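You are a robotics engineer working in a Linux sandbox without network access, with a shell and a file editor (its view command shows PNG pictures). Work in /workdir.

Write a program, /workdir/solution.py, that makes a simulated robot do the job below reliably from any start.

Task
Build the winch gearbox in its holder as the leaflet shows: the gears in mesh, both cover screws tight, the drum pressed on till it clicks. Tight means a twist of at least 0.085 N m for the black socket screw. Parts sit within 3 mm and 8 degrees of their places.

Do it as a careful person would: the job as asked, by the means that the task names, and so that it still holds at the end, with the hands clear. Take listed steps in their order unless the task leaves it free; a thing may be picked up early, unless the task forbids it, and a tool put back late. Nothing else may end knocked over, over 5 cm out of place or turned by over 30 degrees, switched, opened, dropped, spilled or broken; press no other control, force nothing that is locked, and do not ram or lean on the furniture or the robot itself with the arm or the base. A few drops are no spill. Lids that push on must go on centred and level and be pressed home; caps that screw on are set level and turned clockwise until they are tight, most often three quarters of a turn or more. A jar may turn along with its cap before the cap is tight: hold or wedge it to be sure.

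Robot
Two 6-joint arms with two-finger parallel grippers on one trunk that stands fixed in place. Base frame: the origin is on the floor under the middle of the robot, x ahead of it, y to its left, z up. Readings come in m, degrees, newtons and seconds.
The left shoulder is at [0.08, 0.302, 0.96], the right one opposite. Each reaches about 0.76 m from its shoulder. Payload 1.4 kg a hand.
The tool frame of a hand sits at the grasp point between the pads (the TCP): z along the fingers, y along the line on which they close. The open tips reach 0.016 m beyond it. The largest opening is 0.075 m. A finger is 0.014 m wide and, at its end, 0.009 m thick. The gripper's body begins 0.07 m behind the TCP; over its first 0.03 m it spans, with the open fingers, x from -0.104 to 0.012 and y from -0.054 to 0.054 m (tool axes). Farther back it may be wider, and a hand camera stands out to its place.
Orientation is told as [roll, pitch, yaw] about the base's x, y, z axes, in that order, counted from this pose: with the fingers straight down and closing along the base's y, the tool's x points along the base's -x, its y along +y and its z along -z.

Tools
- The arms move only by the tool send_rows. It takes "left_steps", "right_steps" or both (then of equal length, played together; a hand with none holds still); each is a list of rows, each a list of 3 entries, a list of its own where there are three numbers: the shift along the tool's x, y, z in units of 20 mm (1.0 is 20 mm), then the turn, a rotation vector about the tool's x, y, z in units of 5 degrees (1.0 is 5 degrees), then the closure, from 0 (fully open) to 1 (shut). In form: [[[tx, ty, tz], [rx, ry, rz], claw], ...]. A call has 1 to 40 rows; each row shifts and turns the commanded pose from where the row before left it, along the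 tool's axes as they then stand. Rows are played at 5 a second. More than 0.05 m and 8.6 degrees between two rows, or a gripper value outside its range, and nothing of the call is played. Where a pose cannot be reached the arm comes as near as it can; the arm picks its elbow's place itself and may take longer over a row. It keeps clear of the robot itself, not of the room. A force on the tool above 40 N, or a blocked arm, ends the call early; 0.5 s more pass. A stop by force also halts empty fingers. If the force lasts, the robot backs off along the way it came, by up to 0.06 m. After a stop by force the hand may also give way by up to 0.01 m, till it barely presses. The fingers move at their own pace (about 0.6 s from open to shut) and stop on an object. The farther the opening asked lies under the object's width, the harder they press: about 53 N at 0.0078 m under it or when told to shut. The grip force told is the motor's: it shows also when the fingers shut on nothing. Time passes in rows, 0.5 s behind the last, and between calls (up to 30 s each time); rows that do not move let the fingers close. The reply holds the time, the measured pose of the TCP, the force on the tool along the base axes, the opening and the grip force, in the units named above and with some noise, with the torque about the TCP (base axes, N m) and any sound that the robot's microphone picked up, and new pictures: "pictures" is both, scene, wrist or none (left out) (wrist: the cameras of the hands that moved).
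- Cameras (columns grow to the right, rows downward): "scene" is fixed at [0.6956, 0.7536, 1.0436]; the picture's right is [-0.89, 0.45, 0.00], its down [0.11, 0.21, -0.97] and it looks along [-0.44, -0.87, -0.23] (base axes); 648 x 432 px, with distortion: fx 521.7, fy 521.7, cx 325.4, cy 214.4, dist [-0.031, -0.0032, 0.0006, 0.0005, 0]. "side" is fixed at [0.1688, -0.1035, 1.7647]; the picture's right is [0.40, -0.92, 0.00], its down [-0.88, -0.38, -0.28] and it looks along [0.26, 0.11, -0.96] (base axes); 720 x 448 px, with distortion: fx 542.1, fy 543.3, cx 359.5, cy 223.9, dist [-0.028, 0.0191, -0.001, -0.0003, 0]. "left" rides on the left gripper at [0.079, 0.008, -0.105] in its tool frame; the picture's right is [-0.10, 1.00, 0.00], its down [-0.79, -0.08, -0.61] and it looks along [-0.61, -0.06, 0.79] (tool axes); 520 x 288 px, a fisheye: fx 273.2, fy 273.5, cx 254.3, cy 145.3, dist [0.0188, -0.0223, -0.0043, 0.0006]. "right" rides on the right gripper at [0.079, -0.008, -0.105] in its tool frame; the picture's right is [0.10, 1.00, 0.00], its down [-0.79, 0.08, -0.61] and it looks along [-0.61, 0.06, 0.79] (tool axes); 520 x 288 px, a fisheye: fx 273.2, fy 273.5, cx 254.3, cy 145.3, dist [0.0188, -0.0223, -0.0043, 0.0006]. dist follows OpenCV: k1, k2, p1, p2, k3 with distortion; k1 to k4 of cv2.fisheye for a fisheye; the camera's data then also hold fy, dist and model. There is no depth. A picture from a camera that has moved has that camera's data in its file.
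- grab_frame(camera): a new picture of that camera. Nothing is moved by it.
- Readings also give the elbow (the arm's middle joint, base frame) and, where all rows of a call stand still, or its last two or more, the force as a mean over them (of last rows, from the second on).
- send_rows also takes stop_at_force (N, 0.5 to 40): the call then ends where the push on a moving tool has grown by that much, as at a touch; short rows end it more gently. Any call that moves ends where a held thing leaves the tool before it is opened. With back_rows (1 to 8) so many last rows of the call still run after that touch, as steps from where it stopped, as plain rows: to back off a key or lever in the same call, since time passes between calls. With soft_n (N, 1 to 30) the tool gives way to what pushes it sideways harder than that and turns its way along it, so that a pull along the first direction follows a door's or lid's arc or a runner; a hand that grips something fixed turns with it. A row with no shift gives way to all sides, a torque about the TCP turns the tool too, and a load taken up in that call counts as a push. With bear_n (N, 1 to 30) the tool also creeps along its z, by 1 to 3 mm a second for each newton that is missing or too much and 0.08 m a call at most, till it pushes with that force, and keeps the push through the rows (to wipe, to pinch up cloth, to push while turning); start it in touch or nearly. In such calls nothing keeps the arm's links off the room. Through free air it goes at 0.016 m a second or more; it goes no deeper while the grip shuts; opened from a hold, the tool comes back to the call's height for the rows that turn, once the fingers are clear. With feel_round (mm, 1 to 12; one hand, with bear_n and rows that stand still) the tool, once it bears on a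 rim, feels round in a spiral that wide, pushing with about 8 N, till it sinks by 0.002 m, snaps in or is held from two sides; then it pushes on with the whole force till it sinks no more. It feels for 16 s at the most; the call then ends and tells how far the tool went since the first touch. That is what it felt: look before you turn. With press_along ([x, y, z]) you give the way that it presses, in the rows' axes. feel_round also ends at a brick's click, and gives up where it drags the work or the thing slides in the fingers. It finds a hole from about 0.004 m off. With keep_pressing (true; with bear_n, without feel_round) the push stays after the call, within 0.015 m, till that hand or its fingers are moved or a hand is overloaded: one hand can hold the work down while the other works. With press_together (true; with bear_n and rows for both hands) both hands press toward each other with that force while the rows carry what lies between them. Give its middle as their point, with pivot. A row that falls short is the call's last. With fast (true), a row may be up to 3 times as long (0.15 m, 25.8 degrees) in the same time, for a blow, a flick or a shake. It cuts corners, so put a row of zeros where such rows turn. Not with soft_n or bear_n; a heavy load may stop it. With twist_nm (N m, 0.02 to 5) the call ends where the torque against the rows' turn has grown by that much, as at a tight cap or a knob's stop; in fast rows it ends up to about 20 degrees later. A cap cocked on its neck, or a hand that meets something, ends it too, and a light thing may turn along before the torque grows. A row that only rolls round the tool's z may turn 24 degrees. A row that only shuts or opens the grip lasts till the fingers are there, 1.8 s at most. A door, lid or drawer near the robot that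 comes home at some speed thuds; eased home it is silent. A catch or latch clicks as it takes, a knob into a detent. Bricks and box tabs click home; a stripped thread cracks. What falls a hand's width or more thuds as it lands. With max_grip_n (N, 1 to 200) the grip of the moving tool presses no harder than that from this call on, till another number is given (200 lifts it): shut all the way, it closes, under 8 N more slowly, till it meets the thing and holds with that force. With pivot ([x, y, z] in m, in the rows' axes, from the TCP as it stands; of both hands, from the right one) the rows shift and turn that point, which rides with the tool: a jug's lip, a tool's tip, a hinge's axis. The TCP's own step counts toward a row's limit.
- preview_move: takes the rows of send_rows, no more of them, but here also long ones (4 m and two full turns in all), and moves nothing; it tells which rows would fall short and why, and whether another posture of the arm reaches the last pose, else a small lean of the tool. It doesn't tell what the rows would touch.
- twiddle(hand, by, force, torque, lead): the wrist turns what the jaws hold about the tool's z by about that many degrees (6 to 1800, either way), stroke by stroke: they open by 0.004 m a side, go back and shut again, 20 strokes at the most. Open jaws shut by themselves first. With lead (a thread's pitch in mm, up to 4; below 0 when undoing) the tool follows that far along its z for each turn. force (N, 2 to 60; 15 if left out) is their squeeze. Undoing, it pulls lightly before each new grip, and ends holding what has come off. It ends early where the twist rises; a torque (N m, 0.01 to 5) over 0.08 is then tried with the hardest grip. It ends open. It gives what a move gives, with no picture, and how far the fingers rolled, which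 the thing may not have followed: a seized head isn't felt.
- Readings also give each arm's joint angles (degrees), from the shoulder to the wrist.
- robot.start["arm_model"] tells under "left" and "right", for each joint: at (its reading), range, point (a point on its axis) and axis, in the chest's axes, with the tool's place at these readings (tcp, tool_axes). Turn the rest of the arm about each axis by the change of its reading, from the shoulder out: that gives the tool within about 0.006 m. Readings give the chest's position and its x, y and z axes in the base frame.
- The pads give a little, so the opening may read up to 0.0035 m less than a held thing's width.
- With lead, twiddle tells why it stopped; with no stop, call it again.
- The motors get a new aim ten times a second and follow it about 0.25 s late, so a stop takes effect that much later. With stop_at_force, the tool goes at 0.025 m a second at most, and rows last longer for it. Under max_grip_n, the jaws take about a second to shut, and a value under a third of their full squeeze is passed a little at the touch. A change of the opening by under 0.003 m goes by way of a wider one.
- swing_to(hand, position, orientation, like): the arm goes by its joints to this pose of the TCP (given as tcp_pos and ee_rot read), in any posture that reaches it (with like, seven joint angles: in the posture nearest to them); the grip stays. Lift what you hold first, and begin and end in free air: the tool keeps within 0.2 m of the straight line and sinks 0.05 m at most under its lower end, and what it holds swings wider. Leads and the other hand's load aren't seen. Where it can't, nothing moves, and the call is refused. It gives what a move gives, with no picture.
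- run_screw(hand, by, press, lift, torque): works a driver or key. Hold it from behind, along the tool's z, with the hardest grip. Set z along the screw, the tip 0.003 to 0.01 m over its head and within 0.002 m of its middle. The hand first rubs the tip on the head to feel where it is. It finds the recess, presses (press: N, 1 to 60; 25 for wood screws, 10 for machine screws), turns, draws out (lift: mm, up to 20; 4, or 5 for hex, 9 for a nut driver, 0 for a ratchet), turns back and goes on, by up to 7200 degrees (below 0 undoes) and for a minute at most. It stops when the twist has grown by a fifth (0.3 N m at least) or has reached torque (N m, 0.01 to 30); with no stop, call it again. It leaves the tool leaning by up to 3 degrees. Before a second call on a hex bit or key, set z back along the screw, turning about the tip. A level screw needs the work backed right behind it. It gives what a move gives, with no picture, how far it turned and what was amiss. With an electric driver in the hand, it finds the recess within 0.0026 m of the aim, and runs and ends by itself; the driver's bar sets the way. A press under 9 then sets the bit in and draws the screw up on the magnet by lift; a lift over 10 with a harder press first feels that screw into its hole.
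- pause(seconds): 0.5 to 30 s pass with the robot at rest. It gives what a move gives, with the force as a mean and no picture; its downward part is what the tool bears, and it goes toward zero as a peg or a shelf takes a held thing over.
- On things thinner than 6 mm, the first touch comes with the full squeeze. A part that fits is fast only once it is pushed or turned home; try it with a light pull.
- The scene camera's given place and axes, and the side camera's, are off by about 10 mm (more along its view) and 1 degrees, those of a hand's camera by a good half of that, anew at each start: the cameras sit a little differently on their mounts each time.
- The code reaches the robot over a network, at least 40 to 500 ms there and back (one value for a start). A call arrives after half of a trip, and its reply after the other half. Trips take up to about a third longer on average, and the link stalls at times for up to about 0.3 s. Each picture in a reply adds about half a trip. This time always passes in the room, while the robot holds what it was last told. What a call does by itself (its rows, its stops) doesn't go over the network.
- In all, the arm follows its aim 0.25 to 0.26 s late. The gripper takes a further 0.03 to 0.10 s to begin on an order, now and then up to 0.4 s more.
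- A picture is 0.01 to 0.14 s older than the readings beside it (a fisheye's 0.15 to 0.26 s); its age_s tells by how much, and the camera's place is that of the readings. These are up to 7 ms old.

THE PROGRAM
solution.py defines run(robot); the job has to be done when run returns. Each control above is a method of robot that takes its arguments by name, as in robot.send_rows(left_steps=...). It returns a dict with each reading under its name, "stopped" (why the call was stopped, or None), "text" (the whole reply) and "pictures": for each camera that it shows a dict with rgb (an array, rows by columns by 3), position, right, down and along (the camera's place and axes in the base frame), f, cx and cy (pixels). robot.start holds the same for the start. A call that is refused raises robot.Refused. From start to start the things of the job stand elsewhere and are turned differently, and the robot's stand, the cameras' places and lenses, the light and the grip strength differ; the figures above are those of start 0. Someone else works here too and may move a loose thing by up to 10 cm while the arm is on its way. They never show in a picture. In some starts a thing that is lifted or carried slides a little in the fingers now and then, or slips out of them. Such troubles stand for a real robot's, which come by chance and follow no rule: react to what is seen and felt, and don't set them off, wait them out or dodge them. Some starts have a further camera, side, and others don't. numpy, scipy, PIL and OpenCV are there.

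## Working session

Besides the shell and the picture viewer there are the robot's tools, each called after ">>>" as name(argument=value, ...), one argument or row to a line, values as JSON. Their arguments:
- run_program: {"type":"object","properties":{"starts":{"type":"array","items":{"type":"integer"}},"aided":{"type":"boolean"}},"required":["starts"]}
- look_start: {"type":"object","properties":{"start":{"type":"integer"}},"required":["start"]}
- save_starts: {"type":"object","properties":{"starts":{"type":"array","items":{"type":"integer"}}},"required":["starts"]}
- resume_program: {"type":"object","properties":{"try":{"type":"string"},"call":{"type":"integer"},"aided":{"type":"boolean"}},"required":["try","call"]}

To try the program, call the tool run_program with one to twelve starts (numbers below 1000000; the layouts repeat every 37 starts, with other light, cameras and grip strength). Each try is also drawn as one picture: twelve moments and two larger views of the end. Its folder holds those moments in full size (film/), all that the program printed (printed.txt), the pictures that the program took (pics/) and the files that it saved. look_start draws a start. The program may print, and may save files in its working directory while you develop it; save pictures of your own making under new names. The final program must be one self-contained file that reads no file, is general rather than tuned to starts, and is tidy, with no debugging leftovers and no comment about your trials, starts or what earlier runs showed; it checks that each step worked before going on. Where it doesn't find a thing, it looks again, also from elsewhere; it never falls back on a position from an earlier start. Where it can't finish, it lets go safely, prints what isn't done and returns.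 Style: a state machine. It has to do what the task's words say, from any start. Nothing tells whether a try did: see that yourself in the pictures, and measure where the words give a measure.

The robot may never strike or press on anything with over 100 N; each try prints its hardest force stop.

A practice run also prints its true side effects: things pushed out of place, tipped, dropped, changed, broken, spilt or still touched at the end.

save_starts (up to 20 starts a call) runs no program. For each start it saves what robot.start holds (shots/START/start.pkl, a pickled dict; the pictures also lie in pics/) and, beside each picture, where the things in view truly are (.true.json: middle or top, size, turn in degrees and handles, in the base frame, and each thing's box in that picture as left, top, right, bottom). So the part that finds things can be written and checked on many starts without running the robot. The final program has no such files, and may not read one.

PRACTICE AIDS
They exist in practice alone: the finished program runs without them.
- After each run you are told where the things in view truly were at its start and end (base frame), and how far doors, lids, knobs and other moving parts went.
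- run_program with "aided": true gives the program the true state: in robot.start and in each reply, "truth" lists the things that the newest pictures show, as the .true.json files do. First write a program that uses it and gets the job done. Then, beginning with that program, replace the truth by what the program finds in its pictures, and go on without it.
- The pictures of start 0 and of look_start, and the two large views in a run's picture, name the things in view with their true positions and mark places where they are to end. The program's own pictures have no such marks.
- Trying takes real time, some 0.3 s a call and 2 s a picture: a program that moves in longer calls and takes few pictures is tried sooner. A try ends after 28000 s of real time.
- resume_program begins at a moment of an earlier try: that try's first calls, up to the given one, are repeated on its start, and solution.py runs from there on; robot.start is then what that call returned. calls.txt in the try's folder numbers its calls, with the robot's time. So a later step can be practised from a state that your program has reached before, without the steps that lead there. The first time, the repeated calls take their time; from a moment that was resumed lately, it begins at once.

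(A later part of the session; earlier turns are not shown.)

```bash
cd /workdir && sed -n 520,650p src/h_job.py && cat src/f_bench.py
```

```text
    def fasten(self):
        return self.take_again if self.thing.kind == 'drum' and not self.arm.clicked else self.done

    # ---- states: turning a screw ----

    def reach_screw(self):
        """Sees the screw from both ends of a stroke, and puts the open fingers around its head."""
        step = self.todo[0]
        screw = self.thing = self.bench.at_place(step.place)[-1]
        arm, *self.stroke = plan_turning(self.arms, self.bench, screw)
        self.use(arm)
        arm.claw, fits = 1 - ROUND_HEAD / OPENING, []
        for yaw in self.stroke[::-1]:
            self.travel(head_grasp(screw.pose.p, yaw, 0.025))
            shot = arm.look()
            self.see_case(shot)
            screw.pose = self.bench.case @ Pose([0, step.place, SCREW_HOME + self.sticking_out()])
            fits.append(self.measure(shot, above(screw.shape, 9 * MM), screw.pose, freedom((1, 1, 0), (1.5, 1.5, 0.3))))
        seen, share = max(fits, key=lambda fit: fit[1])
        if share < 0.35 and self.troubles:
            self.bench.fitted.remove(screw)
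            self.todo.insert(0, step._replace(work='fit'))
            screw.turned, self.stroke = 0.0, None
            return self.search
        beside = share > 0.5 and not screw.turned and norm(seen.p - screw.pose.p) > 1.5 * MM
        for gap in (10 * MM, 3 * MM):
            self.descend(head_grasp((seen if beside else screw.pose).p, self.stroke[0], gap + 0.7 * self.sticking_out()))
        return self.run_down

    def sticking_out(self):
        """How far the head of the screw is over the cover, by the turns that it has had."""
        return 3 * MM * max(0.0, 1 - self.thing.turned / RUN_DOWN)

    def run_down(self):
        """Turns the screw stroke by stroke, with a light grip on its head."""
        arm, screw, (first, last) = self.arm, self.thing, self.stroke
        starting = self.todo[0].work == 'start'
        while screw.turned < (STARTED if starting else RUN_DOWN):
            gap = 3 * MM + 0.7 * self.sticking_out()
            arm.move(head_grasp(screw.pose.p, last, gap), opening=0, max_grip_n=15)
            self.check_grip()
            screw.turned += first - last
            arm.move(head_grasp(screw.pose.p, first, gap), opening=ROUND_HEAD, learn=0.4)
        return self.done if starting else self.tighten

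    def tighten(self):
        """Twists the screw with the full grip, till two strokes have met the torque."""
        arm, (first, last), stops = self.arm, self.stroke, 0
        for _ in np.arange(0, RUN_DOWN, first - last):
            arm.move(head_grasp(self.thing.pose.p, first), opening=ROUND_HEAD, learn=0.4)
            arm.set_opening(0, max_grip_n=200)
            self.check_grip()
            stops += arm.twist(first - last, TIGHT)
            if stops == 2:
                arm.set_opening(ROUND_HEAD)
                return self.check_screw
        self.thing.turned = 0.0
        raise Trouble('the screw does not get tight')

    def check_screw(self):
        """Sees whether the head of the screw is down on the cover."""
        screw = self.thing
        self.rise(0.025)
        shot = self.arm.look()
        self.see_case(shot)
        screw.pose = self.bench.case @ Pose([0, self.todo[0].place, SCREW_HOME])
        pose, share = self.measure(shot, above(screw.shape, 9 * MM), screw.pose, freedom((1, 1, 0), (0.3, 0.3, 2)))
        if share > 0.4 and pose.p[2] > screw.pose.p[2] + 2 * MM and self.troubles < 2:
            screw.turned = STARTED
            raise Trouble('the head of the screw is not down')
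        return self.done

    def done(self):
        self.todo.pop(0)
        self.troubles = self.plans = 0
        self.stroke = None
        return self.choose

    # ---- states: when something went wrong, and the end ----

    def recover(self):
        """Sees what there is in the hand and in the case, and where to go on from there."""
        plan, thing, arm = self.plan, self.thing, self.arm
        if not self.bench.case:
            return self.orient
        if self.stroke:
            arm.set_opening(ROUND_HEAD)
            return self.choose
        if thing is None or plan is None and self.troubles % 2:
            for arm in self.arms:
                arm.barred = []
            return self.survey
        if plan is None:
            return self.search
        if self.held and arm.width > plan.width - 4.5 * MM:
            return self.carry if thing.kind in SHAFTS else self.put_aside
        carried, self.held = self.held and self.part, None
        arm.set_opening(plan.opening)
        if carried:
            thing.pose = Pose(at(carried.p, TABLE))
            if plan.step and norm((carried.p - plan.goal.p)[:2]) < 6 * MM and carried.p[2] < TABLE + plan.step.entry - PECK:
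                self.bench.fitted.append(thing)
        if thing in self.bench.fitted:
            return self.feel
        if thing in self.bench.loose:
            arm.barred.append(plan.grasp())
        return self.search

    def put_aside(self):
        """Chooses a place on the mat for the part in the hand, so that it can be gripped anew."""
        plan = self.plan
        self.thing.pose, plan.width = self.part, self.arm.width + 1.5 * MM
        goal = next(places_aside(plan, self.held, self.bench, self.bench.relief()), None)
        if goal:
            plan.goal, plan.step = goal, None
        return self.carry

    def finish(self):
        if self.held:
            self.arm.touch(self.height, 8)
        if self.held or self.stroke:
            self.let_go()
        self.go_toward(view_of(self.arm, PARK))
        return None


def run(robot):
    Job(robot).run()
# --------------------------------------------------------------------------
# Finding what is on the table
# --------------------------------------------------------------------------

WOOD = ('beech', 'table', 'bronze')
DARK = ('black', 'grey')
STEEL = ('grey', 'white', 'black', 'glass')
COLOURS_OF = {'bush': ('bronze',), 'short shaft': STEEL, 'long shaft': STEEL, 'spacer': DARK,
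              'orange gear': ('orange',), 'pinion': ('white',), 'blue gear': ('blue',),
              'cover': ('glass',), 'screw': DARK, 'drum': ('red',)}
BOX_TOP = 75 * MM                   # the height that is assumed of other things on the table
CELL = 2 * MM
CELLS = np.stack(np.meshgrid(*(c + (np.arange(n // 2) + 0.5) * CELL for c, n in zip(Relief.CORNER, Relief.SIZE)),
                             [0.0], indexing='ij'), -1)[:, :, 0]


def cell_of(points):
    return tuple(np.clip(((points[..., :2] - Relief.CORNER) / CELL).astype(int), 0, np.array(CELLS.shape[:2]) - 1).T)


class Thing:
    """A part of the gearbox, and where it is."""

    def __init__(self, kind, pose):
        self.kind, self.pose = kind, pose
        self.examined = False       # whether it has been measured from two sides where it is
        self.turned = 0.0           # the degrees by which a screw has been turned in its hole

    @property
    def shape(self):
        return SHAPES[self.kind]

    def solids(self):
        return [self.pose @ solid for solid in self.shape.solids()]

    @property
    def middle(self):
        return self.pose @ at((0, 0), self.shape.height / 2)

    @property
    def underside(self):
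        return (self.pose @ self.shape.skin())[:, 2].min()

    @property
    def lean(self):
        return np.degrees(np.arccos(np.clip(self.pose.R[2, 2], -1, 1)))

    @property
    def upright(self):
        return self.lean < 8

    def on_level(self, z):
        return Thing(self.kind, self.pose.shifted(UP * (z - self.underside)))

    def rested(self, z=TABLE):
        """Itself as it will lie when it is let go on a level face."""
        leans = LEANS[self.kind][int(self.lean > TIPPING.get(self.kind, 180)):]
        lean = min(leans, key=lambda lean: abs(lean - self.lean))
        x, y, _ = self.pose.R[:, 2]
        return laid(self.kind, self.middle, np.degrees(np.arctan2(-y, -x)) if lean else self.pose.yaw, lean).on_level(z)

    def reverse(self):
        """Takes its other end for its foot."""
        self.pose = self.pose @ Pose([0, 0, self.shape.height], turn([np.pi, 0, 0]))

    def likeness(self, shot):
        return likeness(shot, self.solids(), COLOURS_OF[self.kind])


def laid(kind, middle, yaw, lean):
    """A thing whose foot is swung from under its middle toward the heading yaw."""
    R = spin(yaw) @ turn([0, -np.radians(lean), 0])
    return Thing(kind, Pose(middle - R[:, 2] * SHAPES[kind].height / 2, R))


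def bearings(kind, middle, leans):
    """A thing of this kind in all the ways in which it could lie with these leans."""
    return [laid(kind, middle, yaw, lean) for lean in leans for yaw in range(0, 360, 30 if lean % 180 else 360)]


def likeness(shot, solids, colours):
    """How well a silhouette agrees with the pixels of these colours, from 0 to 1.

    Also gives how many of its pixels are in view, their share, and how far the colours lie off it.
    """
    corners = shot.project(np.concatenate(solids))
    low = np.maximum(corners.min(0) - 8, 0).astype(int)
    high = np.minimum(corners.max(0) + 9, shot.hidden.shape[::-1]).astype(int)
    if (high - low < 12).any():
        return 0.0, 0, 0, np.zeros(2)
    crop = np.s_[low[1]:high[1], low[0]:high[0]]
    whole = shot.paint(solids)[crop]
    inside = whole & ~shot.hidden[crop]
    own = shot.coloured(colours, crop) & grown(whole, 4)
    if inside.sum() < 0.25 * whole.sum() or not (own & inside).any():
        return 0.0, 0, 0, np.zeros(2)
    found = own | (inside & shot.coloured(STEEL, crop))
    offset = np.mean(np.nonzero(found), 1) - np.mean(np.nonzero(inside), 1)
    score = (found & inside).sum() / (found | inside).sum() * min(1, 1.6 * own[inside].mean())
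    return score, inside.sum(), inside.sum() / whole.sum(), offset[::-1]


def agreement(shots, solids, colours):
    """The likeness in the two best of the pictures that show the solids large enough."""
    scores = [score * min(1, pixels / 60) for score, pixels, *_ in (likeness(s, solids, colours) for s in shots)]
    return np.mean(sorted(scores)[-2:])


def centred(shot, thing):
    """The thing, shifted on its level till it lies on its colour in the picture."""
    for _ in range(3):
        middle = thing.middle
        way = shot.on_level(shot.project(middle) + thing.likeness(shot)[3], middle[2]) - middle
        thing = Thing(thing.kind, thing.pose.shifted(way))
    return thing


def shaft_fit(shot, pose, doubt):
    """A shaft's pose in the block, the share of its edges found, and that of a long one's upper end."""
    pose, share = align(shot, above(SHAPES['short shaft'], BLOCK_TOP - HOLE_FLOOR + 2 * MM), pose,
                        freedom((0.7, 0.7, 0), (doubt, doubt, 0)), 1.5)
    upper = above(SHAPES['long shaft'], SHAPES['short shaft'].height + 3 * MM)
    return pose, share, align(shot, upper, pose, freedom((0.3, 0.3, 0)))[1]


def shaft_top(shot, upright):
    """How far the top of a shaft in its bush leans from the pose upright, and the share of its edges found."""
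    lever = upright.p[2] - TABLE - FLOOR
    leans = np.array([[1, 0, 0, 0, -lever, 0], [0, 1, 0, lever, 0, 0]]) * np.radians(1.8)
    pose, share = align(shot, above(Round([(3, -22, 0)]), -21 * MM), upright,
                        leans.T @ leans + freedom((0.3, 0.3, 0), (0.3, 0.3, 0)), 2.2)
    return at(pose.p - upright.p, 0), share


def match(shots, thing):
    """How well a thing agrees with all of these pictures."""
    scores = [score * np.sqrt(share) for score, _, share, _ in (thing.likeness(shot) for shot in shots)]
    return sum(scores) / (len(shots) + 0.3) - max(0, TABLE - thing.underside) / 0.02


def climb(shots, thing, free):
    """The pose near the thing's that agrees best with the pictures; if free, also in height and lean."""
    def moved(terms):
        return laid(thing.kind, terms[:3], *terms[3:])

    terms = np.r_[thing.middle, thing.pose.yaw, thing.lean]
    steps = np.diag([MM, MM, MM * free, 5 * (free or thing.lean % 179 > 1), 5 * free])
    score = match(shots, thing)
    for scale in (3, 3, 1.5, 1.5, 0.7, 0.7, 0.3):
        for step in [way * step * scale for step in steps[steps.any(1)] for way in (1, -1)]:
            while (better := match(shots, moved(terms + step))) > score:
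                score, terms = better, terms + step
    yaw, lean = terms[3], wrap(terms[4])
    return laid(thing.kind, terms[:3], yaw + 180 * (lean < 0), abs(lean))


def edge_share(shots, thing):
    """The share of its edges that the nearest pictures show."""
    return np.mean([align(shot, thing.shape.outline, centred(shot, thing).pose, freedom(shifts=(1, 1, 0)))[1]
                    for shot in nearest_views(shots, thing.middle[None])] or [0])


def top_view(shots, colours, z, farthest=0.5):
    """For each of CELLS, the share of the views that show these colours at that height; -1 if none."""
    votes, total = np.zeros((2,) + CELLS.shape[:2], np.float32)
    for shot in shots:
        way = CELLS + (UP * z - shot.pose.p)
        near = (norm(way) < farthest) & (way @ shot.pose.R[:, 2] > 0.5 * norm(way))
        uv = shot.project(way[near] + shot.pose.p)
        seen = shot.shows(uv)
        near[near] = seen
        u, v = np.rint(uv[seen]).astype(int).T
        weight = norm(way[near]) ** -3
        votes[near] += weight * shot.coloured(colours)[v, u]
        total[near] += weight
    return np.where(total > 0, votes / (total + 1e-9), -1)


def find_slab(view, half):
    """The level frame of the rectangle that stands out best in a top view, and how well."""
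    reach = int((norm(half) + 0.012) / CELL)
    spots = np.dstack(np.meshgrid(*[np.arange(-reach, reach + 1) * CELL] * 2, indexing='ij'))
    best = Pose([0, 0, TABLE]), 0.0
    for yaw in range(-90, 90, 3):
        beyond = (abs(spots @ spin(yaw)[:2, :2]) - half).max(2)
        inside, around = beyond < 0, (beyond > 0) & (beyond < 0.01)
        merit = cv2.filter2D(np.maximum(view, 0), -1, np.float32(inside / inside.sum() - around / around.sum()))
        if merit.max() > best[1]:
            best = Pose(at(CELLS[np.unravel_index(merit.argmax(), merit.shape)], TABLE), spin(yaw)), merit.max()
    return best


def nearest_views(shots, points):
    """The two pictures that show the points best."""
    rated = [(shot.shows(shot.project(points)).mean(), norm(shot.pose.p - points.mean(0)), shot) for shot in shots]
    return [shot for share, _, shot in sorted(rated, key=lambda r: r[1] / (r[0] ** 2 + 1e-6))[:2] if share > 0.5]


def fit_slab(shots, outline, pose, turns=(0, 180)):
    """The best fit of an outline near a rough pose, which may be the wrong way round."""
    fits = []
    for yaw in turns:
        fit, shares = Pose(pose.p, spin(yaw) @ pose.R), [0.0]
        for k, shot in enumerate(nearest_views(shots, pose @ outline(UP)[0])):
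            fit, share = align(shot, outline, fit, freedom((0, 0, 2), (3, 3, 0)), 0 if k else 2.5)
            shares.append(share)
        fits.append((fit, np.mean(shares[1:] or shares)))
    return max(fits, key=lambda fit: fit[1])


def find_case(shots):
    pose, merit = find_slab(top_view(shots, ('purple',), TABLE + FLOOR, 0.35), CASE_HALF)
    if merit < 0.3:
        return None
    pose, share = fit_slab(shots, case_outline, pose)
    filled = max(likeness(shot, [pose @ solid for solid in CASE_SOLIDS], ('purple',))[0] for shot in shots)
    return pose if share > 0.5 and filled > 0.8 else None


def covers(pose, half, point):
    return (abs((pose.inv() @ point)[:2]) < half).all()


class Bench:
    """The table as far as it is known: the case, the parts, and all that is in the way."""

    def __init__(self):
        self.case = self.block = self.rest = None
        self.loose, self.fitted = [], []
        self.leans = {}             # by their places: how far the tops of the fitted shafts stand aside
        self.ground = np.zeros(CELLS.shape[:2], np.uint8)
        self.mat = self.bare = np.zeros(CELLS.shape[:2], bool)

    def fixtures(self):
        groups = (self.case, CASE_SOLIDS + HOLDER), (self.block, [BLOCK, KEY_STEM, KEY_HANDLE]), (self.rest, REST_BARS)
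        return [TRUNK] + [pose @ solid for pose, solids in groups if pose for solid in solids]

    def relief(self, without=()):
        things = [thing for thing in self.loose + self.fitted if thing not in without]
        return Relief(self.ground, self.fixtures() + [solid for thing in things for solid in thing.solids()])

    def of_kind(self, kind):
        return [thing for thing in self.loose if thing.kind == kind]

    def at_place(self, place):
        """The fitted parts on the axis at this place of the case."""
        axis = self.case @ at((0, place), 0)
        return [thing for thing in self.fitted if norm((thing.pose.p - axis)[:2]) < 4 * MM]

    def with_moved(self, thing, there):
        """The bench as it would be with a loose thing at another place."""
        bench = copy.copy(self)
        bench.loose = [there if other is thing else other for other in self.loose]
        return bench

    def swap_names(self, thing, kind):
        """The thing has proved to be of this kind, so one that was taken for such is of its kind."""
        others = self.of_kind(kind)
        if others:
            others[0].kind, others[0].pose = thing.kind, Pose(at(others[0].middle, others[0].underside))
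        thing.kind = kind
        self.loose.append(self.loose.pop(self.loose.index(thing)))

    def find_again(self, shots, lost):
        """Looks for one thing in new pictures; whether it was found."""
        self.loose = [thing for thing in self.loose if thing is not lost]
        if lost.kind == 'cover':
            found = self.sight_cover(shots)
        else:
            found = lost.kind in SHAFTS and self.sightings(shots, [lost.kind]) or self.sight_fallen(shots, lost.kind)
        if found:
            lost.pose = found[0].pose
        self.loose.append(lost)
        return bool(found)

    def read(self, shots, wanted):
        """Takes in a round of pictures. wanted are the kinds of the parts that are not fitted yet."""
        self.read_ground(shots)
        self.read_block(shots)
        self.loose = self.sight_cover(shots) if 'cover' in wanted else []
        self.loose += self.sightings(shots, wanted)
        for kind in wanted:
            if kind != 'cover' and len(self.of_kind(kind)) < wanted.count(kind):
                self.loose += self.sight_fallen(shots, kind)

    def read_block(self, shots):
        """The block is found by the red key that stands at one of its ends."""
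        key = find_slab(top_view(shots, ('red',), TABLE + KEY_HANDLE[:, 2].mean()), KEY_HANDLE.max(0)[:2] - (0, KEY_HOLE))[0]
        guesses = [key @ Pose([0, 0, 0], spin(yaw + half)) @ Pose([0, -KEY_HOLE, 0])
                   for yaw in (-6, -3, 0, 3, 6) for half in (0, 180)]
        fits = [fit_slab(shots, block_outline, guess, (0,)) for guess in guesses + [self.block] if guess]
        pose, share = max(fits, key=lambda fit: fit[1] + agreement(shots, [fit[0] @ BLOCK], WOOD))
        if share > 0.25:
            self.block = pose

    def shafts_in_block(self, shots):
        """A rating for each length of shaft in each hole of the block that holds one."""
        for y in BLOCK_HOLES:
            pose = Pose(self.block @ at((0, y), HOLE_FLOOR))
            fits = [shaft_fit(shot, pose, 1) for shot in nearest_views(shots, pose.p[None] + UP * 0.04)]
            if fits and np.mean([fit[1] for fit in fits]) > 0.42:
                yield 1.5, Thing('short shaft', pose)
                yield 1.5 + np.mean([fit[2] for fit in fits]), Thing('long shaft', pose)

    def sight_cover(self, shots):
        """The cover, on its rest or flat on the table."""
        found = []
        for z in (REST_TOP, 0) if self.rest else (REST_TOP,):
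            pose, merit = find_slab(top_view(shots, ('glass',), TABLE + z + 4 * MM), CASE_HALF)
            if merit > 0.3:
                found.append(fit_slab(shots, SHAPES['cover'].outline, pose.shifted(UP * z)))
        if not found:
            return []
        pose = max(found, key=lambda fit: fit[1])[0]
        if pose.p[2] > TABLE + REST_TOP / 2:
            self.rest = pose.shifted(-UP * REST_TOP)
        return [Thing('cover', pose)]

    def read_ground(self, shots):
        """Maps the mat, the bare table, and the height of the large things that stand on it.

        Dark things count as boxes, with any paper that juts out from their top; white ones, like the
        leaflet, rise away from the robot.
        """
        teal, wood, dark, white = (top_view(shots, colours, MAT) for colours in
                                   (('mat',), ('table', 'beech'), DARK, ('white',)))
        _, patches, stats, _ = cv2.connectedComponentsWithStats(np.uint8(grown(grown(teal > 0.5, -2), 4)))
        if len(stats) < 2:
            raise Trouble('the cutting mat is not in view')
        self.mat = grown(patches == 1 + stats[1:, cv2.CC_STAT_AREA].argmax(), -2)
        self.bare = self.mat | (wood > 0.3)
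        near, right = np.percentile(CELLS[self.bare][:, :2], 0.3, axis=0)
        other = (teal >= 0) & (teal + wood < 0.12) & (CELLS[..., 0] > near + 0.015) & (CELLS[..., 1] > right + 0.015)
        boxes = grown(grown(other & (dark > 0.5), -9), 9)
        _, patches = cv2.connectedComponents(np.uint8(grown(grown(other & ~boxes, -7), 7)))
        slopes = (np.bincount(patches.ravel(), white.ravel() > 0.6) * CELL ** 2 > 0.003)[patches] & (patches > 0)
        depth = np.zeros(slopes.shape)
        for k in range(1, len(depth)):
            depth[k] = np.where(slopes[k] | ((teal[k] < 0) & (depth[k - 1] > 0)), depth[k - 1] + CELL, 0)
        paper = grown(boxes, 15) & (top_view(shots, ('white',), TABLE + BOX_TOP) > 0.5)
        heights = np.maximum(np.where(depth > 0, 1.45 * depth + 8 * MM, 0), grown(boxes | paper, 4) * (BOX_TOP + 5 * MM))
        self.ground = np.minimum(heights / MM, 255).astype(np.uint8)

    def may_stand_at(self, point):
        """Whether a part is to be expected with its foot at this point, on the table or on the cover."""
        if point[2] > TABLE:
            return any(covers(cover.pose, CASE_HALF + 4 * MM, point) for cover in self.of_kind('cover'))
        taken = [(cover.pose, CASE_HALF) for cover in self.of_kind('cover')] + [(self.case, HOLDER_HALF), (self.block, BLOCK_HALF)]
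        return not any(pose and covers(pose, half, point) for pose, half in taken)

    def on_table(self, thing):
        """Whether the thing has bare table around it, or stands on the cover."""
        around = ring(thing.shape.radius + 9 * MM, 0, 24, thing.middle)[0]
        return thing.pose.p[2] > TABLE + 5 * MM or self.bare[cell_of(around)].mean() > 0.45

    def blobs(self, shots, kind):
        """Places for a thing of this kind under the blobs of its colour, each with its nearest picture."""
        shape, found = SHAPES[kind], []
        floors = {TABLE} | {cover.pose.p[2] + cover.shape.height for cover in self.of_kind('cover')}
        for shot in shots:
            mask = grown(grown(shot.coloured(COLOURS_OF[kind]), 1), -1)
            _, _, stats, centres = cv2.connectedComponentsWithStats(np.uint8(mask))
            for z in floors:
                feet = shot.on_level(centres[1:], z + shape.height / 2) - UP * shape.height / 2
                away = norm(feet - shot.pose.p)
                size = stats[1:, cv2.CC_STAT_AREA] * (away / shot.focal[0]) ** 2
                size /= shape.radius * (1.8 * shape.radius + shape.height)
                for k in np.nonzero((away < 0.42) & (size > 0.25) & (size < 2.5))[0]:
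                    thing = Thing(kind, Pose(at(feet[k], z)))
                    if self.may_stand_at(thing.pose.p) and self.on_table(thing):
                        found.append((away[k] / min(size[k], 0.7), thing, shot))
        kept = []
        for _, thing, shot in sorted(found, key=lambda blob: blob[0]):
            if sum(norm(thing.pose.p - other.pose.p) < 6 * MM for other, _ in kept) < 2:
                kept.append((thing, shot))
        return kept

    def sightings(self, shots, wanted):
        """The likeliest places of the wanted parts as they are laid out, apart from the known things."""
        rated = list(self.shafts_in_block(shots)) if self.block else []
        for kind in sorted(set(wanted) - {'cover', *SHAFTS}):
            for thing, shot in self.blobs(shots, kind):
                for bearing in bearings(kind, thing.middle, LEANS[kind][:2 if kind == 'screw' else 1]):
                    guess = centred(shot, bearing.on_level(thing.pose.p[2]))
                    if guess.likeness(shot)[0] < 0.35:
                        continue
                    if agreement(shots, guess.solids(), COLOURS_OF[kind]) > 0.3:
                        views = [view for view in shots if view.shows(view.project(guess.middle))]
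                        rated.append((0.8 * edge_share(shots, guess) + 0.6 * match(views, guess)
                                      - 0.05 * (not guess.upright), guess))
        found, wanted = [], list(wanted)
        for score, thing in sorted(rated, key=lambda pair: -pair[0]):
            apart = all(norm((thing.middle - other.middle)[:2]) > thing.shape.radius + other.shape.radius
                        for other in found + self.loose if other.kind != 'cover')
            if score > 0.35 and apart and thing.kind in wanted:
                wanted.remove(thing.kind)
                found.append(thing)
        return found

    def without_known(self, shot):
        """The picture with the colours of what is known to be there hidden."""
        pale = ('grey', 'white', 'glass')
        groups = [(thing.solids(), pale if thing.kind == 'cover' else COLOURS_OF[thing.kind] + STEEL)
                  for thing in self.loose + self.fitted]
        for pose, solids, colours in ((self.case, HOLDER, STEEL), (self.block, [BLOCK], WOOD), (self.rest, REST_BARS, WOOD),
                                      (self.block, [KEY_STEM, KEY_HANDLE], STEEL + ('red',))):
            if pose:
                groups.append(([pose @ ((s[:, None] + s) / 2).reshape(-1, 3) for s in solids], colours))
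        plain = copy.copy(shot)
        plain.labels = shot.labels
        for solids, colours in groups:
            plain.hidden = plain.hidden | grown(shot.paint(solids), 2) & shot.coloured(colours)
        return plain

    def spots_of(self, shots, kind):
        """Points over the table at which the pictures agree on a blob of this kind's colour."""
        shape, spots = SHAPES[kind], []
        table = grown(grown(self.bare, 25), -25) & (self.ground == 0)
        masks = [grown(grown(shot.coloured(COLOURS_OF[kind]), -1), 1) for shot in shots]
        blurred = [cv2.GaussianBlur(np.float32(mask), (0, 0), 2.5) for mask in masks]
        for shot, mask in zip(shots, masks):
            _, _, stats, centres = cv2.connectedComponentsWithStats(np.uint8(mask))
            for area, centre in zip(stats[1:, cv2.CC_STAT_AREA], centres[1:]):
                points = shot.on_level(centre, TABLE + np.arange(3, 60, 2) * MM)
                away = norm(points[0] - shot.pose.p)
                size = area * (away / shot.focal[0]) ** 2 / (shape.radius * (1.8 * shape.radius + shape.height))
                if away < 0.42 and 0.2 < size < 3 and table[cell_of(points[0])]:
                    support = sum(sample(image, view.project(points)[None])[0] * view.shows(view.project(points))
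                                  for view, image in zip(shots, blurred)) - 3 * (points[:, 2] - TABLE)
                    spots.append((support.max() * min(size, 0.7), points[support.argmax()]))
        kept = []
        for _, spot in sorted(spots, key=lambda spot: -spot[0]):
            if all(norm(spot - other) > 6 * MM for other in kept):
                kept.append(spot)
        return kept[:8]

    def sight_fallen(self, shots, kind):
        """A part that may lie anywhere and in any way, in a list; that is empty if none is in view."""
        relief, rated = self.relief(), []
        shots = [self.without_known(shot) for shot in shots]
        for spot in self.spots_of(shots, kind):
            views = sorted((shot for shot in shots if shot.shows(shot.project(spot))
                            and relief.seen(shot.pose.p, spot[None] + UP * 3 * MM)),
                           key=lambda shot: norm(shot.pose.p - spot))[:3]
            guesses = []
            for z in {TABLE, relief.under(spot, 1)} if views else ():
                for lean in LEANS[kind]:
                    starts = [centred(views[0], thing.on_level(z)) for thing in bearings(kind, spot, [lean])]
                    guesses.append(climb(views, max(starts, key=lambda thing: match(views, thing)), False))
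            rated += [(match(views, thing) + edge_share(views, thing) - 0.04 * (not thing.upright), thing) for thing in guesses]
            if len(views) > 1:
                starts = bearings(kind, spot, LEANS[kind])
                thing = climb(views, max(starts, key=lambda thing: match(views, thing)), True)
                if relief.under(thing.pose @ thing.shape.skin(), 2).max() > max(thing.underside, TABLE) + 3 * MM:
                    rated.append((match(views, thing) + edge_share(views, thing) - 0.12, thing))
        return [thing for score, thing in sorted(rated, key=lambda pair: -pair[0])[:1] if score > 0.7]
```

```bash
cd /workdir && cat src/g_plan.py
```

```text
# --------------------------------------------------------------------------
# How to take a part, where to put it, and the way there
# --------------------------------------------------------------------------

# A step of the leaflet: the work, the part, its place along the case, and the heights over the
# table at which its foot enters and at which it is seated. Both screws have to be in their
# threads before one of them clamps the cover.
Step = collections.namedtuple('Step', 'work kind place entry seat')
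LEAFLET = [Step(work, kind, place, entry * MM, seat * MM) for work, kind, place, entry, seat in (
    *(('fit', 'bush', place, 16, 8) for place in (IN, OUT, MID)),
    *(('fit', 'short shaft', place, 21.5, 7.5) for place in (IN, MID)),
    ('fit', 'long shaft', OUT, 21.5, 7.5),
    ('fit', 'spacer', OUT, 65.5, 21.5),
    ('fit', 'orange gear', MID, 50.5, 21.5),
    ('fit', 'pinion', IN, 50.5, 21.5),
    ('fit', 'blue gear', OUT, 65.5, 30.5),
    ('fit', 'cover', 0, 65.5, 42),
    *(('fit', 'screw', place, 48, 42) for place in SCREW_HOLES),
    ('start', 'screw', SCREW_HOLES[1], 48, 42),
    *(('tighten', 'screw', place, 48, 42) for place in SCREW_HOLES),
    ('fit', 'drum', OUT, 65.5, 52))]

# How far over a part's foot the fingertips end, its width there, and the least and the most
# that the fingers may lean when it is fitted.
Grip = collections.namedtuple('Grip', 'height width least most')
GRIPS = {kind: Grip(height * MM, width * MM, *leans) for kind, height, width, *leans in (
    ('bush', 7.7, 17, -15, 15), ('short shaft', 31, 6, -50, 50), ('long shaft', 46, 6, -50, 50),
    ('spacer', 2, 11, -4, 15), ('orange gear', 10.5, 18, -4, 15), ('pinion', 10.5, 11, -4, 15),
    ('blue gear', 2, 48, -4, 15), ('cover', 1, 54, -4, 15), ('screw', 10.7, 10, -15, 25), ('drum', 8, 30, -8, 15))}
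# The same for parts on their side or head, with the fingertips a little under that point of the axis.
LYING_GRIPS = {kind: Grip(height * MM, width * MM, -lean, lean) for kind, height, width, lean in (
    ('bush', 6.7, 17, 0), ('short shaft', 35, 6, 50), ('long shaft', 50, 6, 50), ('spacer', 1.5, 11, 0),
    ('pinion', 1.5, 18, 0), ('screw', 11.5, 10, 35), ('drum', 17, 30, 0))}
ON_SHAFT = ('spacer', 'orange gear', 'pinion', 'blue gear', 'cover', 'drum')
STEADY_TILT = 8                     # at about this lean, a load from below does not bend the wrist
TILTS = (STEADY_TILT, 12, 15, 20, 25, 30, 40, 47, 50), (4, 0, -4, -8, -14)
PORCH = 0.255                       # from this x on, the hand can turn clear of the trunk
TRUNK_SHADE = 0.165                 # short of this x, the trunk is in a hand camera's view
EASY = 10 * MM                      # the reach to spare at poses that need not be exact
LET_GO = 7 * MM                     # how much wider than a part the fingers open to leave it
ROUND_HEAD = 20 * MM                # the opening with which they go round a screw's head


def lying(thing):
    return thing.lean > 45 and thing.kind in LYING_GRIPS


def grip_of(thing):
    return (LYING_GRIPS if lying(thing) else GRIPS)[thing.kind]


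def grip_point(thing):
    """Where a part is gripped, in its own frame. The cover is held by the hole that meets its shaft first."""
    return at((0, (OUT + 5 * MM) * (thing.kind == 'cover')), grip_of(thing).height)


def may_lean(thing, tilt):
    return grip_of(thing).least - 1 < tilt < grip_of(thing).most + 1


def grasp_of(thing, yaw, tilt, roll=0.0, shallow=False):
    """The tool's pose for gripping a thing, with the heading counted from the thing's own."""
    grip, slope = grip_of(thing), np.sin(np.radians(abs(roll)))
    point = thing.pose @ grip_point(thing)
    if lying(thing):
        point[2] = max(point[2] - (2 if shallow else 4.5) * MM, thing.underside + 0.3 * MM)
    else:
        point[2] = max(point[2], TABLE + 1.2 * MM + (grip.width / 2 + 14 * MM) * slope,
                       shallow * (thing.underside + thing.shape.height - 4.5 * MM))
    return tips_at(point, attitude(thing.pose.yaw + yaw, tilt, roll))


def between_pads(thing, tool):
    """The pose in the tool frame that a part takes once the pads have squeezed it."""
    held, point = tool.inv() @ thing.pose, grip_point(thing)
    R = held.R
    for k in (2, 1) if thing.kind == 'cover' else (2,):
        R = turn(cross(R[:, k], unit(R[:, k] * [1, 0, 1]))) @ R
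    return Pose((held @ point) * [1, 0, 1] - R @ point, R)


def swivel(arm, pose):
    """The tool's heading, counted from the direction in which the arm reaches out."""
    out = pose.p - arm_base(arm.hand)
    return wrap(pose.yaw - np.degrees(np.arctan2(out[1], out[0])))


def clear_view(arm, relief, pose, points):
    """The share of the points to which the camera has a clear line with the tool at this pose."""
    eye = pose @ arm.mount.p
    return relief.seen(eye, points) * (eye[0] > TRUNK_SHADE)


def rate(arm, relief, pose, widths, rise, sight):
    """How good a pose is by reach, room and the view of the points sight; -inf if impossible."""
    if abs(swivel(arm, pose)) > 125 or posture(arm.hand, pose)[2] < -0.025:
        return -np.inf
    if any(norm(pose.p - other.p) < 0.015 and angle_between(pose.R, other.R) < 20 for other in arm.barred):
        return -np.inf
    spare = arm.spare(pose, rise)
    room = relief.room(pose, *widths) if spare > 3 * MM else 0
    if not room:
        return -np.inf
    view = clear_view(arm, relief, pose.shifted(UP * rise / 2), sight)
    across = max(0, -SIDE[arm.hand] * pose.p[1])
    return (min(spare / 0.03, 1) - (min(spare - 0.016, 0) / 0.008) ** 2 + min(np.log(room), 1.8) + 2 * view
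            - (swivel(arm, pose) / 110) ** 2 / 2 - 5 * across)


class Plan:
    """Which arm takes a thing and how, and the pose in which the thing is to be left."""

    def __init__(self, arm, thing, angles, opening):
        self.arm, self.thing, self.angles, self.opening = arm, thing, angles, opening
        self.width = grip_of(thing).width
        self.merit = self.goal = self.step = None
        self.blind = False          # whether the hand won't see the thing well as it takes it

    def grasp(self):
        return grasp_of(self.thing, *self.angles)

    def held(self):
        return between_pads(self.thing, self.grasp())


def best(plans):
    return max((plan for plan in plans if plan and plan.merit > -np.inf), key=lambda plan: plan.merit, default=None)


def rim_of(thing):
    """Points around a thing where it is gripped."""
    return ring(grip_of(thing).width / 2, 0, 8)[0] + thing.pose @ np.maximum(grip_point(thing), (-1, -1, 3 * MM))


def plan_grasp(arm, thing, relief, tilt, roll=0, askew=False, shallow=False):
    """The best way for this arm to take the thing with this lean of the fingers, or None."""
    width, sight = grip_of(thing).width, rim_of(thing)
    if thing.kind == 'cover':
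        ways = [(side + skew, abs(skew)) for side in (-90, 90) for skew in (range(-25, 26, 5) if askew else (0,))]
    elif 8 < thing.lean < 172:
        ways = [(end + skew, abs(skew)) for end in (0, 180) for skew in (range(-45, 46, 15) if askew else (0,))]
    else:
        ways = [(yaw, 0) for yaw in range(-180, 180, 6 if askew else 12)]
    for spread in (14 * MM, 8 * MM, 4 * MM)[:2 if thing.upright else 3]:
        plans = []
        for yaw, skew in ways:
            across = (width + 14 * MM * np.sin(np.radians(skew))) / np.cos(np.radians(skew))
            plan = Plan(arm, thing, (yaw, tilt, roll, shallow), min(across + spread, OPENING))
            grasp = plan.grasp()
            steady = grasp.R @ attitude(0, STEADY_TILT)[2]
            slant = np.degrees(np.arccos(np.clip(steady @ thing.pose.R[:, 2], -1, 1)))
            plan.merit = (rate(arm, relief, grasp, (width, plan.opening), 0.02, sight)
                          - 0.04 * (slant + skew + 2 * abs(roll)) - shallow + 50 * spread)
            plans.append(plan)
        plan = best(plans)
        if plan:
            plan.blind = not thing.upright or clear_view(arm, relief, plan.grasp().shifted(UP * 0.01), sight) < 0.7
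            return plan
    return None


def slide(arm, pose):
    """How far the joints let the hand slide outward at this pose, for each length that it is held back from sinking."""
    points, axes, _ = posture(arm.hand, pose)
    shoulder, wrist = (-cross(axes[k], pose.p - points[k])[2] for k in (1, 3))
    return 2.1 + 14 * wrist - 4 * shoulder


def plan_goal(plan, held, goals, rise, relief):
    """The merit and the pose of the best of these goals for a part that is held so."""
    arm, widths = plan.arm, (plan.width, plan.width + LET_GO)
    sight = ring(5 * MM, min(rise, 0.01), 8)[0] + goals[0].p
    goals = [goal for goal in goals if abs(swivel(arm, goal @ held.inv())) < 88] or goals
    return max(((rate(arm, relief, goal @ held.inv(), widths, rise, sight), goal) for goal in goals),
               key=lambda rated: rated[0])


def plan_fitting(arms, bench, thing, step):
    """The best way to take a thing straight to its seat, or None."""
    around = bench.relief([thing])
    within = bench.relief([thing] + bench.at_place(step.place))
    seats = [bench.case @ Pose([0, step.place, step.seat + 0.7 * MM], spin(yaw))
             for yaw in range(0, 360, 360 if thing.kind == 'cover' else 12)]
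    plans = []
    for arm, tilts in itertools.product(arms, TILTS):
        for tilt in (tilt for tilt in tilts if may_lean(thing, tilt - thing.lean)):
            plan = plan_grasp(arm, thing, around, tilt)
            if plan and may_lean(thing, (seats[0] @ plan.held().inv()).tilt):
                merit, plan.goal = plan_goal(plan, plan.held(), seats, step.entry - step.seat + 0.015, within)
                if thing.kind in ON_SHAFT + ('bush',):
                    merit -= 1.5 * abs(slide(arm, plan.goal @ plan.held().inv())) ** 1.5
                plan.merit, plan.step = plan.merit + merit, step
                if plan.merit > -np.inf and any(p.arm is arm and p.merit > plan.merit for p in plans):
                    break
                plans.append(plan)
    return best(plans)


def free_spots(bench, thing, relief):
    """Some places on the mat with room for the thing and the fingers, the handiest first."""
    taken = (relief.layers[1][::2, ::2] > 0) | ~bench.mat
    free = cv2.distanceTransform(np.uint8(~taken), cv2.DIST_L2, 5)[::4, ::4] * CELL
    spots = CELLS[::4, ::4] + UP * TABLE
    need = min(thing.shape.radius, CASE_HALF[0]) + 0.012
    out = np.min([norm(spots[..., :2] - arm_base(hand)[:2]) for hand in HANDS], 0)
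    handy = 0.4 if thing.upright else 0.5
    cost = 3 * abs(out - handy) + norm(spots - thing.pose.p) - 6 * np.minimum(free, need + 0.035)
    kept = []
    for spot in spots[free > need][np.argsort(cost[free > need])]:
        if len(kept) < 14 and all(norm(spot - other) > 0.03 for other in kept):
            kept.append(spot)
    return kept


def leaving(plan, held):
    """The pose over the origin in which to let go of a part, so that it rests as upright as it can."""
    width = plan.width + LET_GO

    def rated(R):
        part = Thing(plan.thing.kind, Pose([0, 0, 0], R)).on_level(0)
        drop = max(0, (headroom(width) - (part.pose @ held.inv() @ gripper_skin(width))[:, 2]).max() + 0.2 * MM)
        rest = part.rested().lean
        return rest + abs(part.lean - rest) + 3 * drop / MM, part.pose.shifted(UP * drop)

    turns = [np.eye(3)] + [attitude(0, tilt) @ held.R for tilt in range(-28, 46, 2)]
    return min(map(rated, turns), key=lambda option: option[0])[1]


def stands_up(thing, pose):
    return Thing(thing.kind, pose).rested().upright


def places_aside(plan, held, bench, relief):
    """Poses on free places of the mat in which to leave a part that is held so.

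    One that stays on its side is turned with its foot away from the arm.
    """
    left, skin = leaving(plan, held), plan.thing.shape.skin()
    for spot in free_spots(bench, plan.thing, relief):
        goals = [Pose(spot + left.p, spin(yaw) @ left.R) for yaw in range(-180, 180, 15)]
        goals = [goal for goal in goals if relief.lift(goal @ skin) < 0.5 * MM
                 and (goal.R[2, 2] > 0.7 or goal.R[:2, 2] @ (spot - arm_base(plan.arm.hand))[:2] < 0.02)]
        if goals:
            merit, goal = plan_goal(plan, held, goals, 0.02, relief)
            if merit > -np.inf:
                yield goal


def plans_aside(arms, bench, thing):
    """Ways to set a thing down on a free place of the mat."""
    relief = bench.relief([thing])
    straight = [(tilt,) for tilt in sum(TILTS, (-21,))]
    askew = list(itertools.product((-20, -10, 20, 30, 40, 45, 50), (-10, -5, 0, 5, 10), [True]))
    shallow = [(tilt, 0, True, True) for tilt, in straight]
    for around, ways in ((relief, straight), (relief, askew), (relief.daring(), askew + shallow)):
        plans = list(filter(None, (plan_grasp(arm, thing, around, *way) for arm in arms for way in ways)))
        if plans:
            break
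    for plan in sorted(plans, key=lambda plan: (not stands_up(thing, leaving(plan, plan.held())), -plan.merit))[:3]:
        for plan.goal in places_aside(plan, plan.held(), bench, relief):
            yield plan


def plan_staging(arms, bench, thing, step):
    """A way to set a thing down where it can be taken up for its step; failing that, where it can be stood up."""
    def fits(bench, there):
        return plan_fitting(arms, bench, there, step)

    def rises(bench, there):
        return any(stands_up(there, plan.goal) for plan in itertools.islice(plans_aside(arms, bench, there), 1))

    plans = [copy.copy(plan) for plan in itertools.islice(plans_aside(arms, bench, thing), 10)]
    for suits in (fits,) if thing.upright else (fits, rises):
        for plan in plans:
            there = Thing(thing.kind, plan.goal).rested()
            if suits(bench.with_moved(thing, there), there):
                return plan
    return plans[0] if plans and not thing.upright else None


def plan_step(arms, bench, step):
    """The next thing to do for a step of the leaflet, or None."""
    things = bench.of_kind(step.kind)
    for rider in bench.loose if step.kind == 'cover' else ():
        if rider.underside > things[0].underside + MM and covers(things[0].pose, CASE_HALF + 8 * MM, rider.middle):
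            return next(plans_aside(arms, bench, rider), None)
    reversible = [thing for thing in things if thing.kind in REVERSIBLE and not thing.upright]
    for planner in (plan_fitting, plan_staging):
        for choice in (things, reversible):
            plan = best(planner(arms, bench, thing, step) for thing in choice)
            if plan:
                return plan
            for thing in reversible:
                thing.reverse()
    return None


def plan_views(arms, bench, thing):
    """An arm, and two poses from which it has the thing in clear view from different sides."""
    relief, middle, options = bench.relief([thing]), thing.middle, []
    for arm in arms:
        views, ahead = [], -swivel(arm, Pose(middle))
        for yaw, tilt in itertools.product(range(-100, 101, 20), (0, -15, 20)):
            R = attitude(ahead + yaw, tilt)
            line_of_sight = R @ arm.mount.R @ unit(np.array([0, -0.22, 1]))
            for away in (0.18, 0.21, 0.25):
                point = middle - line_of_sight * away - R @ arm.mount.p
                pose = within_reach(arm, Pose(np.maximum(point, (PORCH, -1, 0)), R), EASY)
                x, y, z = (pose @ arm.mount).inv() @ middle
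                framed = abs(x) < 0.6 * z and -0.42 * z < y < (0.25 if abs(x) < 0.12 * z else -0.08) * z
                if framed and arm.spare(pose) > 0 and relief.lift(pose @ gripper_skin(OPENING)) < -0.012:
                    views.append((3 * clear_view(arm, relief, pose, rim_of(thing)) - 8 * z - (yaw / 110) ** 2 / 2
                                  - 0.01 * abs(tilt) - 5 * max(0, -SIDE[arm.hand] * pose.p[1]), yaw, pose))
                    break
        options += [(a[0] + b[0] + min(abs(a[1] - b[1]), 80) / 50, arm, [a[2], b[2]])
                    for a, b in itertools.combinations(views, 2)]
    if not options:
        raise Trouble(f'there is no view of the {thing.kind}')
    return max(options, key=lambda option: option[0])[1:]


def within_reach(arm, pose, margin=4 * MM):
    """The pose, drawn toward the middle of the arm's range till it has this much to spare."""
    base = arm_base(arm.hand)
    middle = at(base + 0.33 * unit(unit(at(pose.p - base, 0)) + [0.5, 0, 0]), min(pose.p[2] + 0.02, TABLE + 0.14))
    for _ in range(12):
        lack = margin - arm.spare(pose)
        if lack < 0:
            break
        pose = pose.shifted(unit(middle - pose.p) * min(lack + 2 * MM, 0.03))
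    return pose


def between(arm, start, goal):
    """Poses on the line from start to goal, between which the wrist turns the way that it can."""
    turns = swivel(arm, start), swivel(arm, goal)
    leans = np.array([[start.tilt, start.roll], [goal.tilt, goal.roll]])
    count = 2 + int(max(norm(goal.p - start.p) / 0.035, norm(leans[1] - leans[0]) / 6,
                        (abs(turns[1] - turns[0]) + abs(wrap(goal.yaw - turns[1] - start.yaw + turns[0]))) / 9))
    for share in np.linspace(0, 1, count):
        point = start.p + (goal.p - start.p) * share
        yaw = turns[0] + (turns[1] - turns[0]) * share - swivel(arm, Pose(point))
        yield Pose(point, attitude(yaw, *(leans[0] + (leans[1] - leans[0]) * share)))


def way_over(arm, start, goal, relief, skin, margin):
    """Poses on a level way from over start to over goal, on which the skin clears everything.

    Close to the trunk the hand does not turn: it goes straight out from there, and straight in.
    """
    porches = [pose.shifted([max(0, PORCH - pose.p[0]) * (pose.p[2] < TRUNK[:, 2].max()), 0, 0]) for pose in (start, goal)]
    course = [start, *between(arm, *porches), goal]
    level = TABLE
    for _ in range(3):
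        poses = [within_reach(arm, Pose(at(pose.p, max(pose.p[2], level)), pose.R), margin) for pose in course]
        lacks = [relief.lift(pose @ skin) + 0.012 for pose in poses]
        if max(lacks) < MM:
            break
        level = max(max(level, pose.p[2]) + lack for pose, lack in zip(poses, lacks) if lack > 0)
    return poses


def way_up(arm, pose, level):
    """Poses from this one up to a level, as straight as the arm's reach allows, in growing steps."""
    poses, step = [pose], 4 * MM
    while (height := pose.p[2] + step) < level:
        pose = Pose(at(poses[-1].p, height), pose.R)
        poses.append(within_reach(arm, pose))
        step = min(1.3 * step, 0.018)
    return poses


def head_grasp(point, yaw, gap=2.5 * MM):
    """The tool's pose for turning a screw at this point by its head, with the fingertips so far over the cover."""
    return Pose(at(point, TABLE + POST_TOP + Cover.height + gap + HEEL[2]), attitude(yaw, 0))


def plan_turning(arms, bench, screw):
    """The arm, and the headings from and to which its upright fingers can turn a screw clockwise."""
    relief, widths = bench.relief([screw]), (GRIPS['screw'].width, ROUND_HEAD + 2 * MM)
    point = head_grasp(screw.pose.p, 0).p
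    yaws, options = np.arange(-130, 131, 10), []
    for arm in arms:
        ahead = -swivel(arm, Pose(point))
        merits = np.array([rate(arm, relief, head_grasp(point, ahead + yaw), widths, 0.02, point[None]) for yaw in yaws])
        options += [(merits[k:k + count].min() + 0.5 * count, arm, ahead + yaws[k + count - 1], ahead + yaws[k])
                    for count in range(4, 14) for k in range(len(yaws) - count + 1)]
    merit, *plan = max(options, key=lambda option: option[0])
    if merit == -np.inf:
        raise Trouble('there is no room to turn the screw')
    return plan


class Hunt:
    """Where a hole may lie around its measured place, given where a part did not go in."""
    SPOTS = np.stack(np.meshgrid(*[np.arange(-16, 17) * 0.25 * MM] * 2, [0], indexing='ij'), -1)[:, :, 0]
    CAPTURE = 0.9 * MM

    def __init__(self, yaw, doubt):
        """The pads centre a part from the sides, so there is more doubt along the heading yaw."""
        local = self.SPOTS @ spin(yaw) / doubt
        self.odds = np.exp(-norm(local / (1, 0.7, 1)) ** 2 / 2) + 0.08 * np.exp(-norm(local / (2.5, 1.5, 1)) ** 2 / 2)

    def missed(self, offset):
        self.odds *= 1 - 0.85 * np.exp(-(norm(self.SPOTS - at(offset, 0)) / self.CAPTURE) ** 4)

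    def chances(self):
        return cv2.GaussianBlur(self.odds, (0, 0), 2.4).ravel()

    def best(self):
        return self.SPOTS.reshape(-1, 3)[self.chances().argmax()]

    def promising(self, offset):
        away, chances = norm(self.SPOTS - at(offset, 0)).ravel(), self.chances()
        return away.min() < MM and chances[away.argmin()] > 0.45 * chances.max()
```

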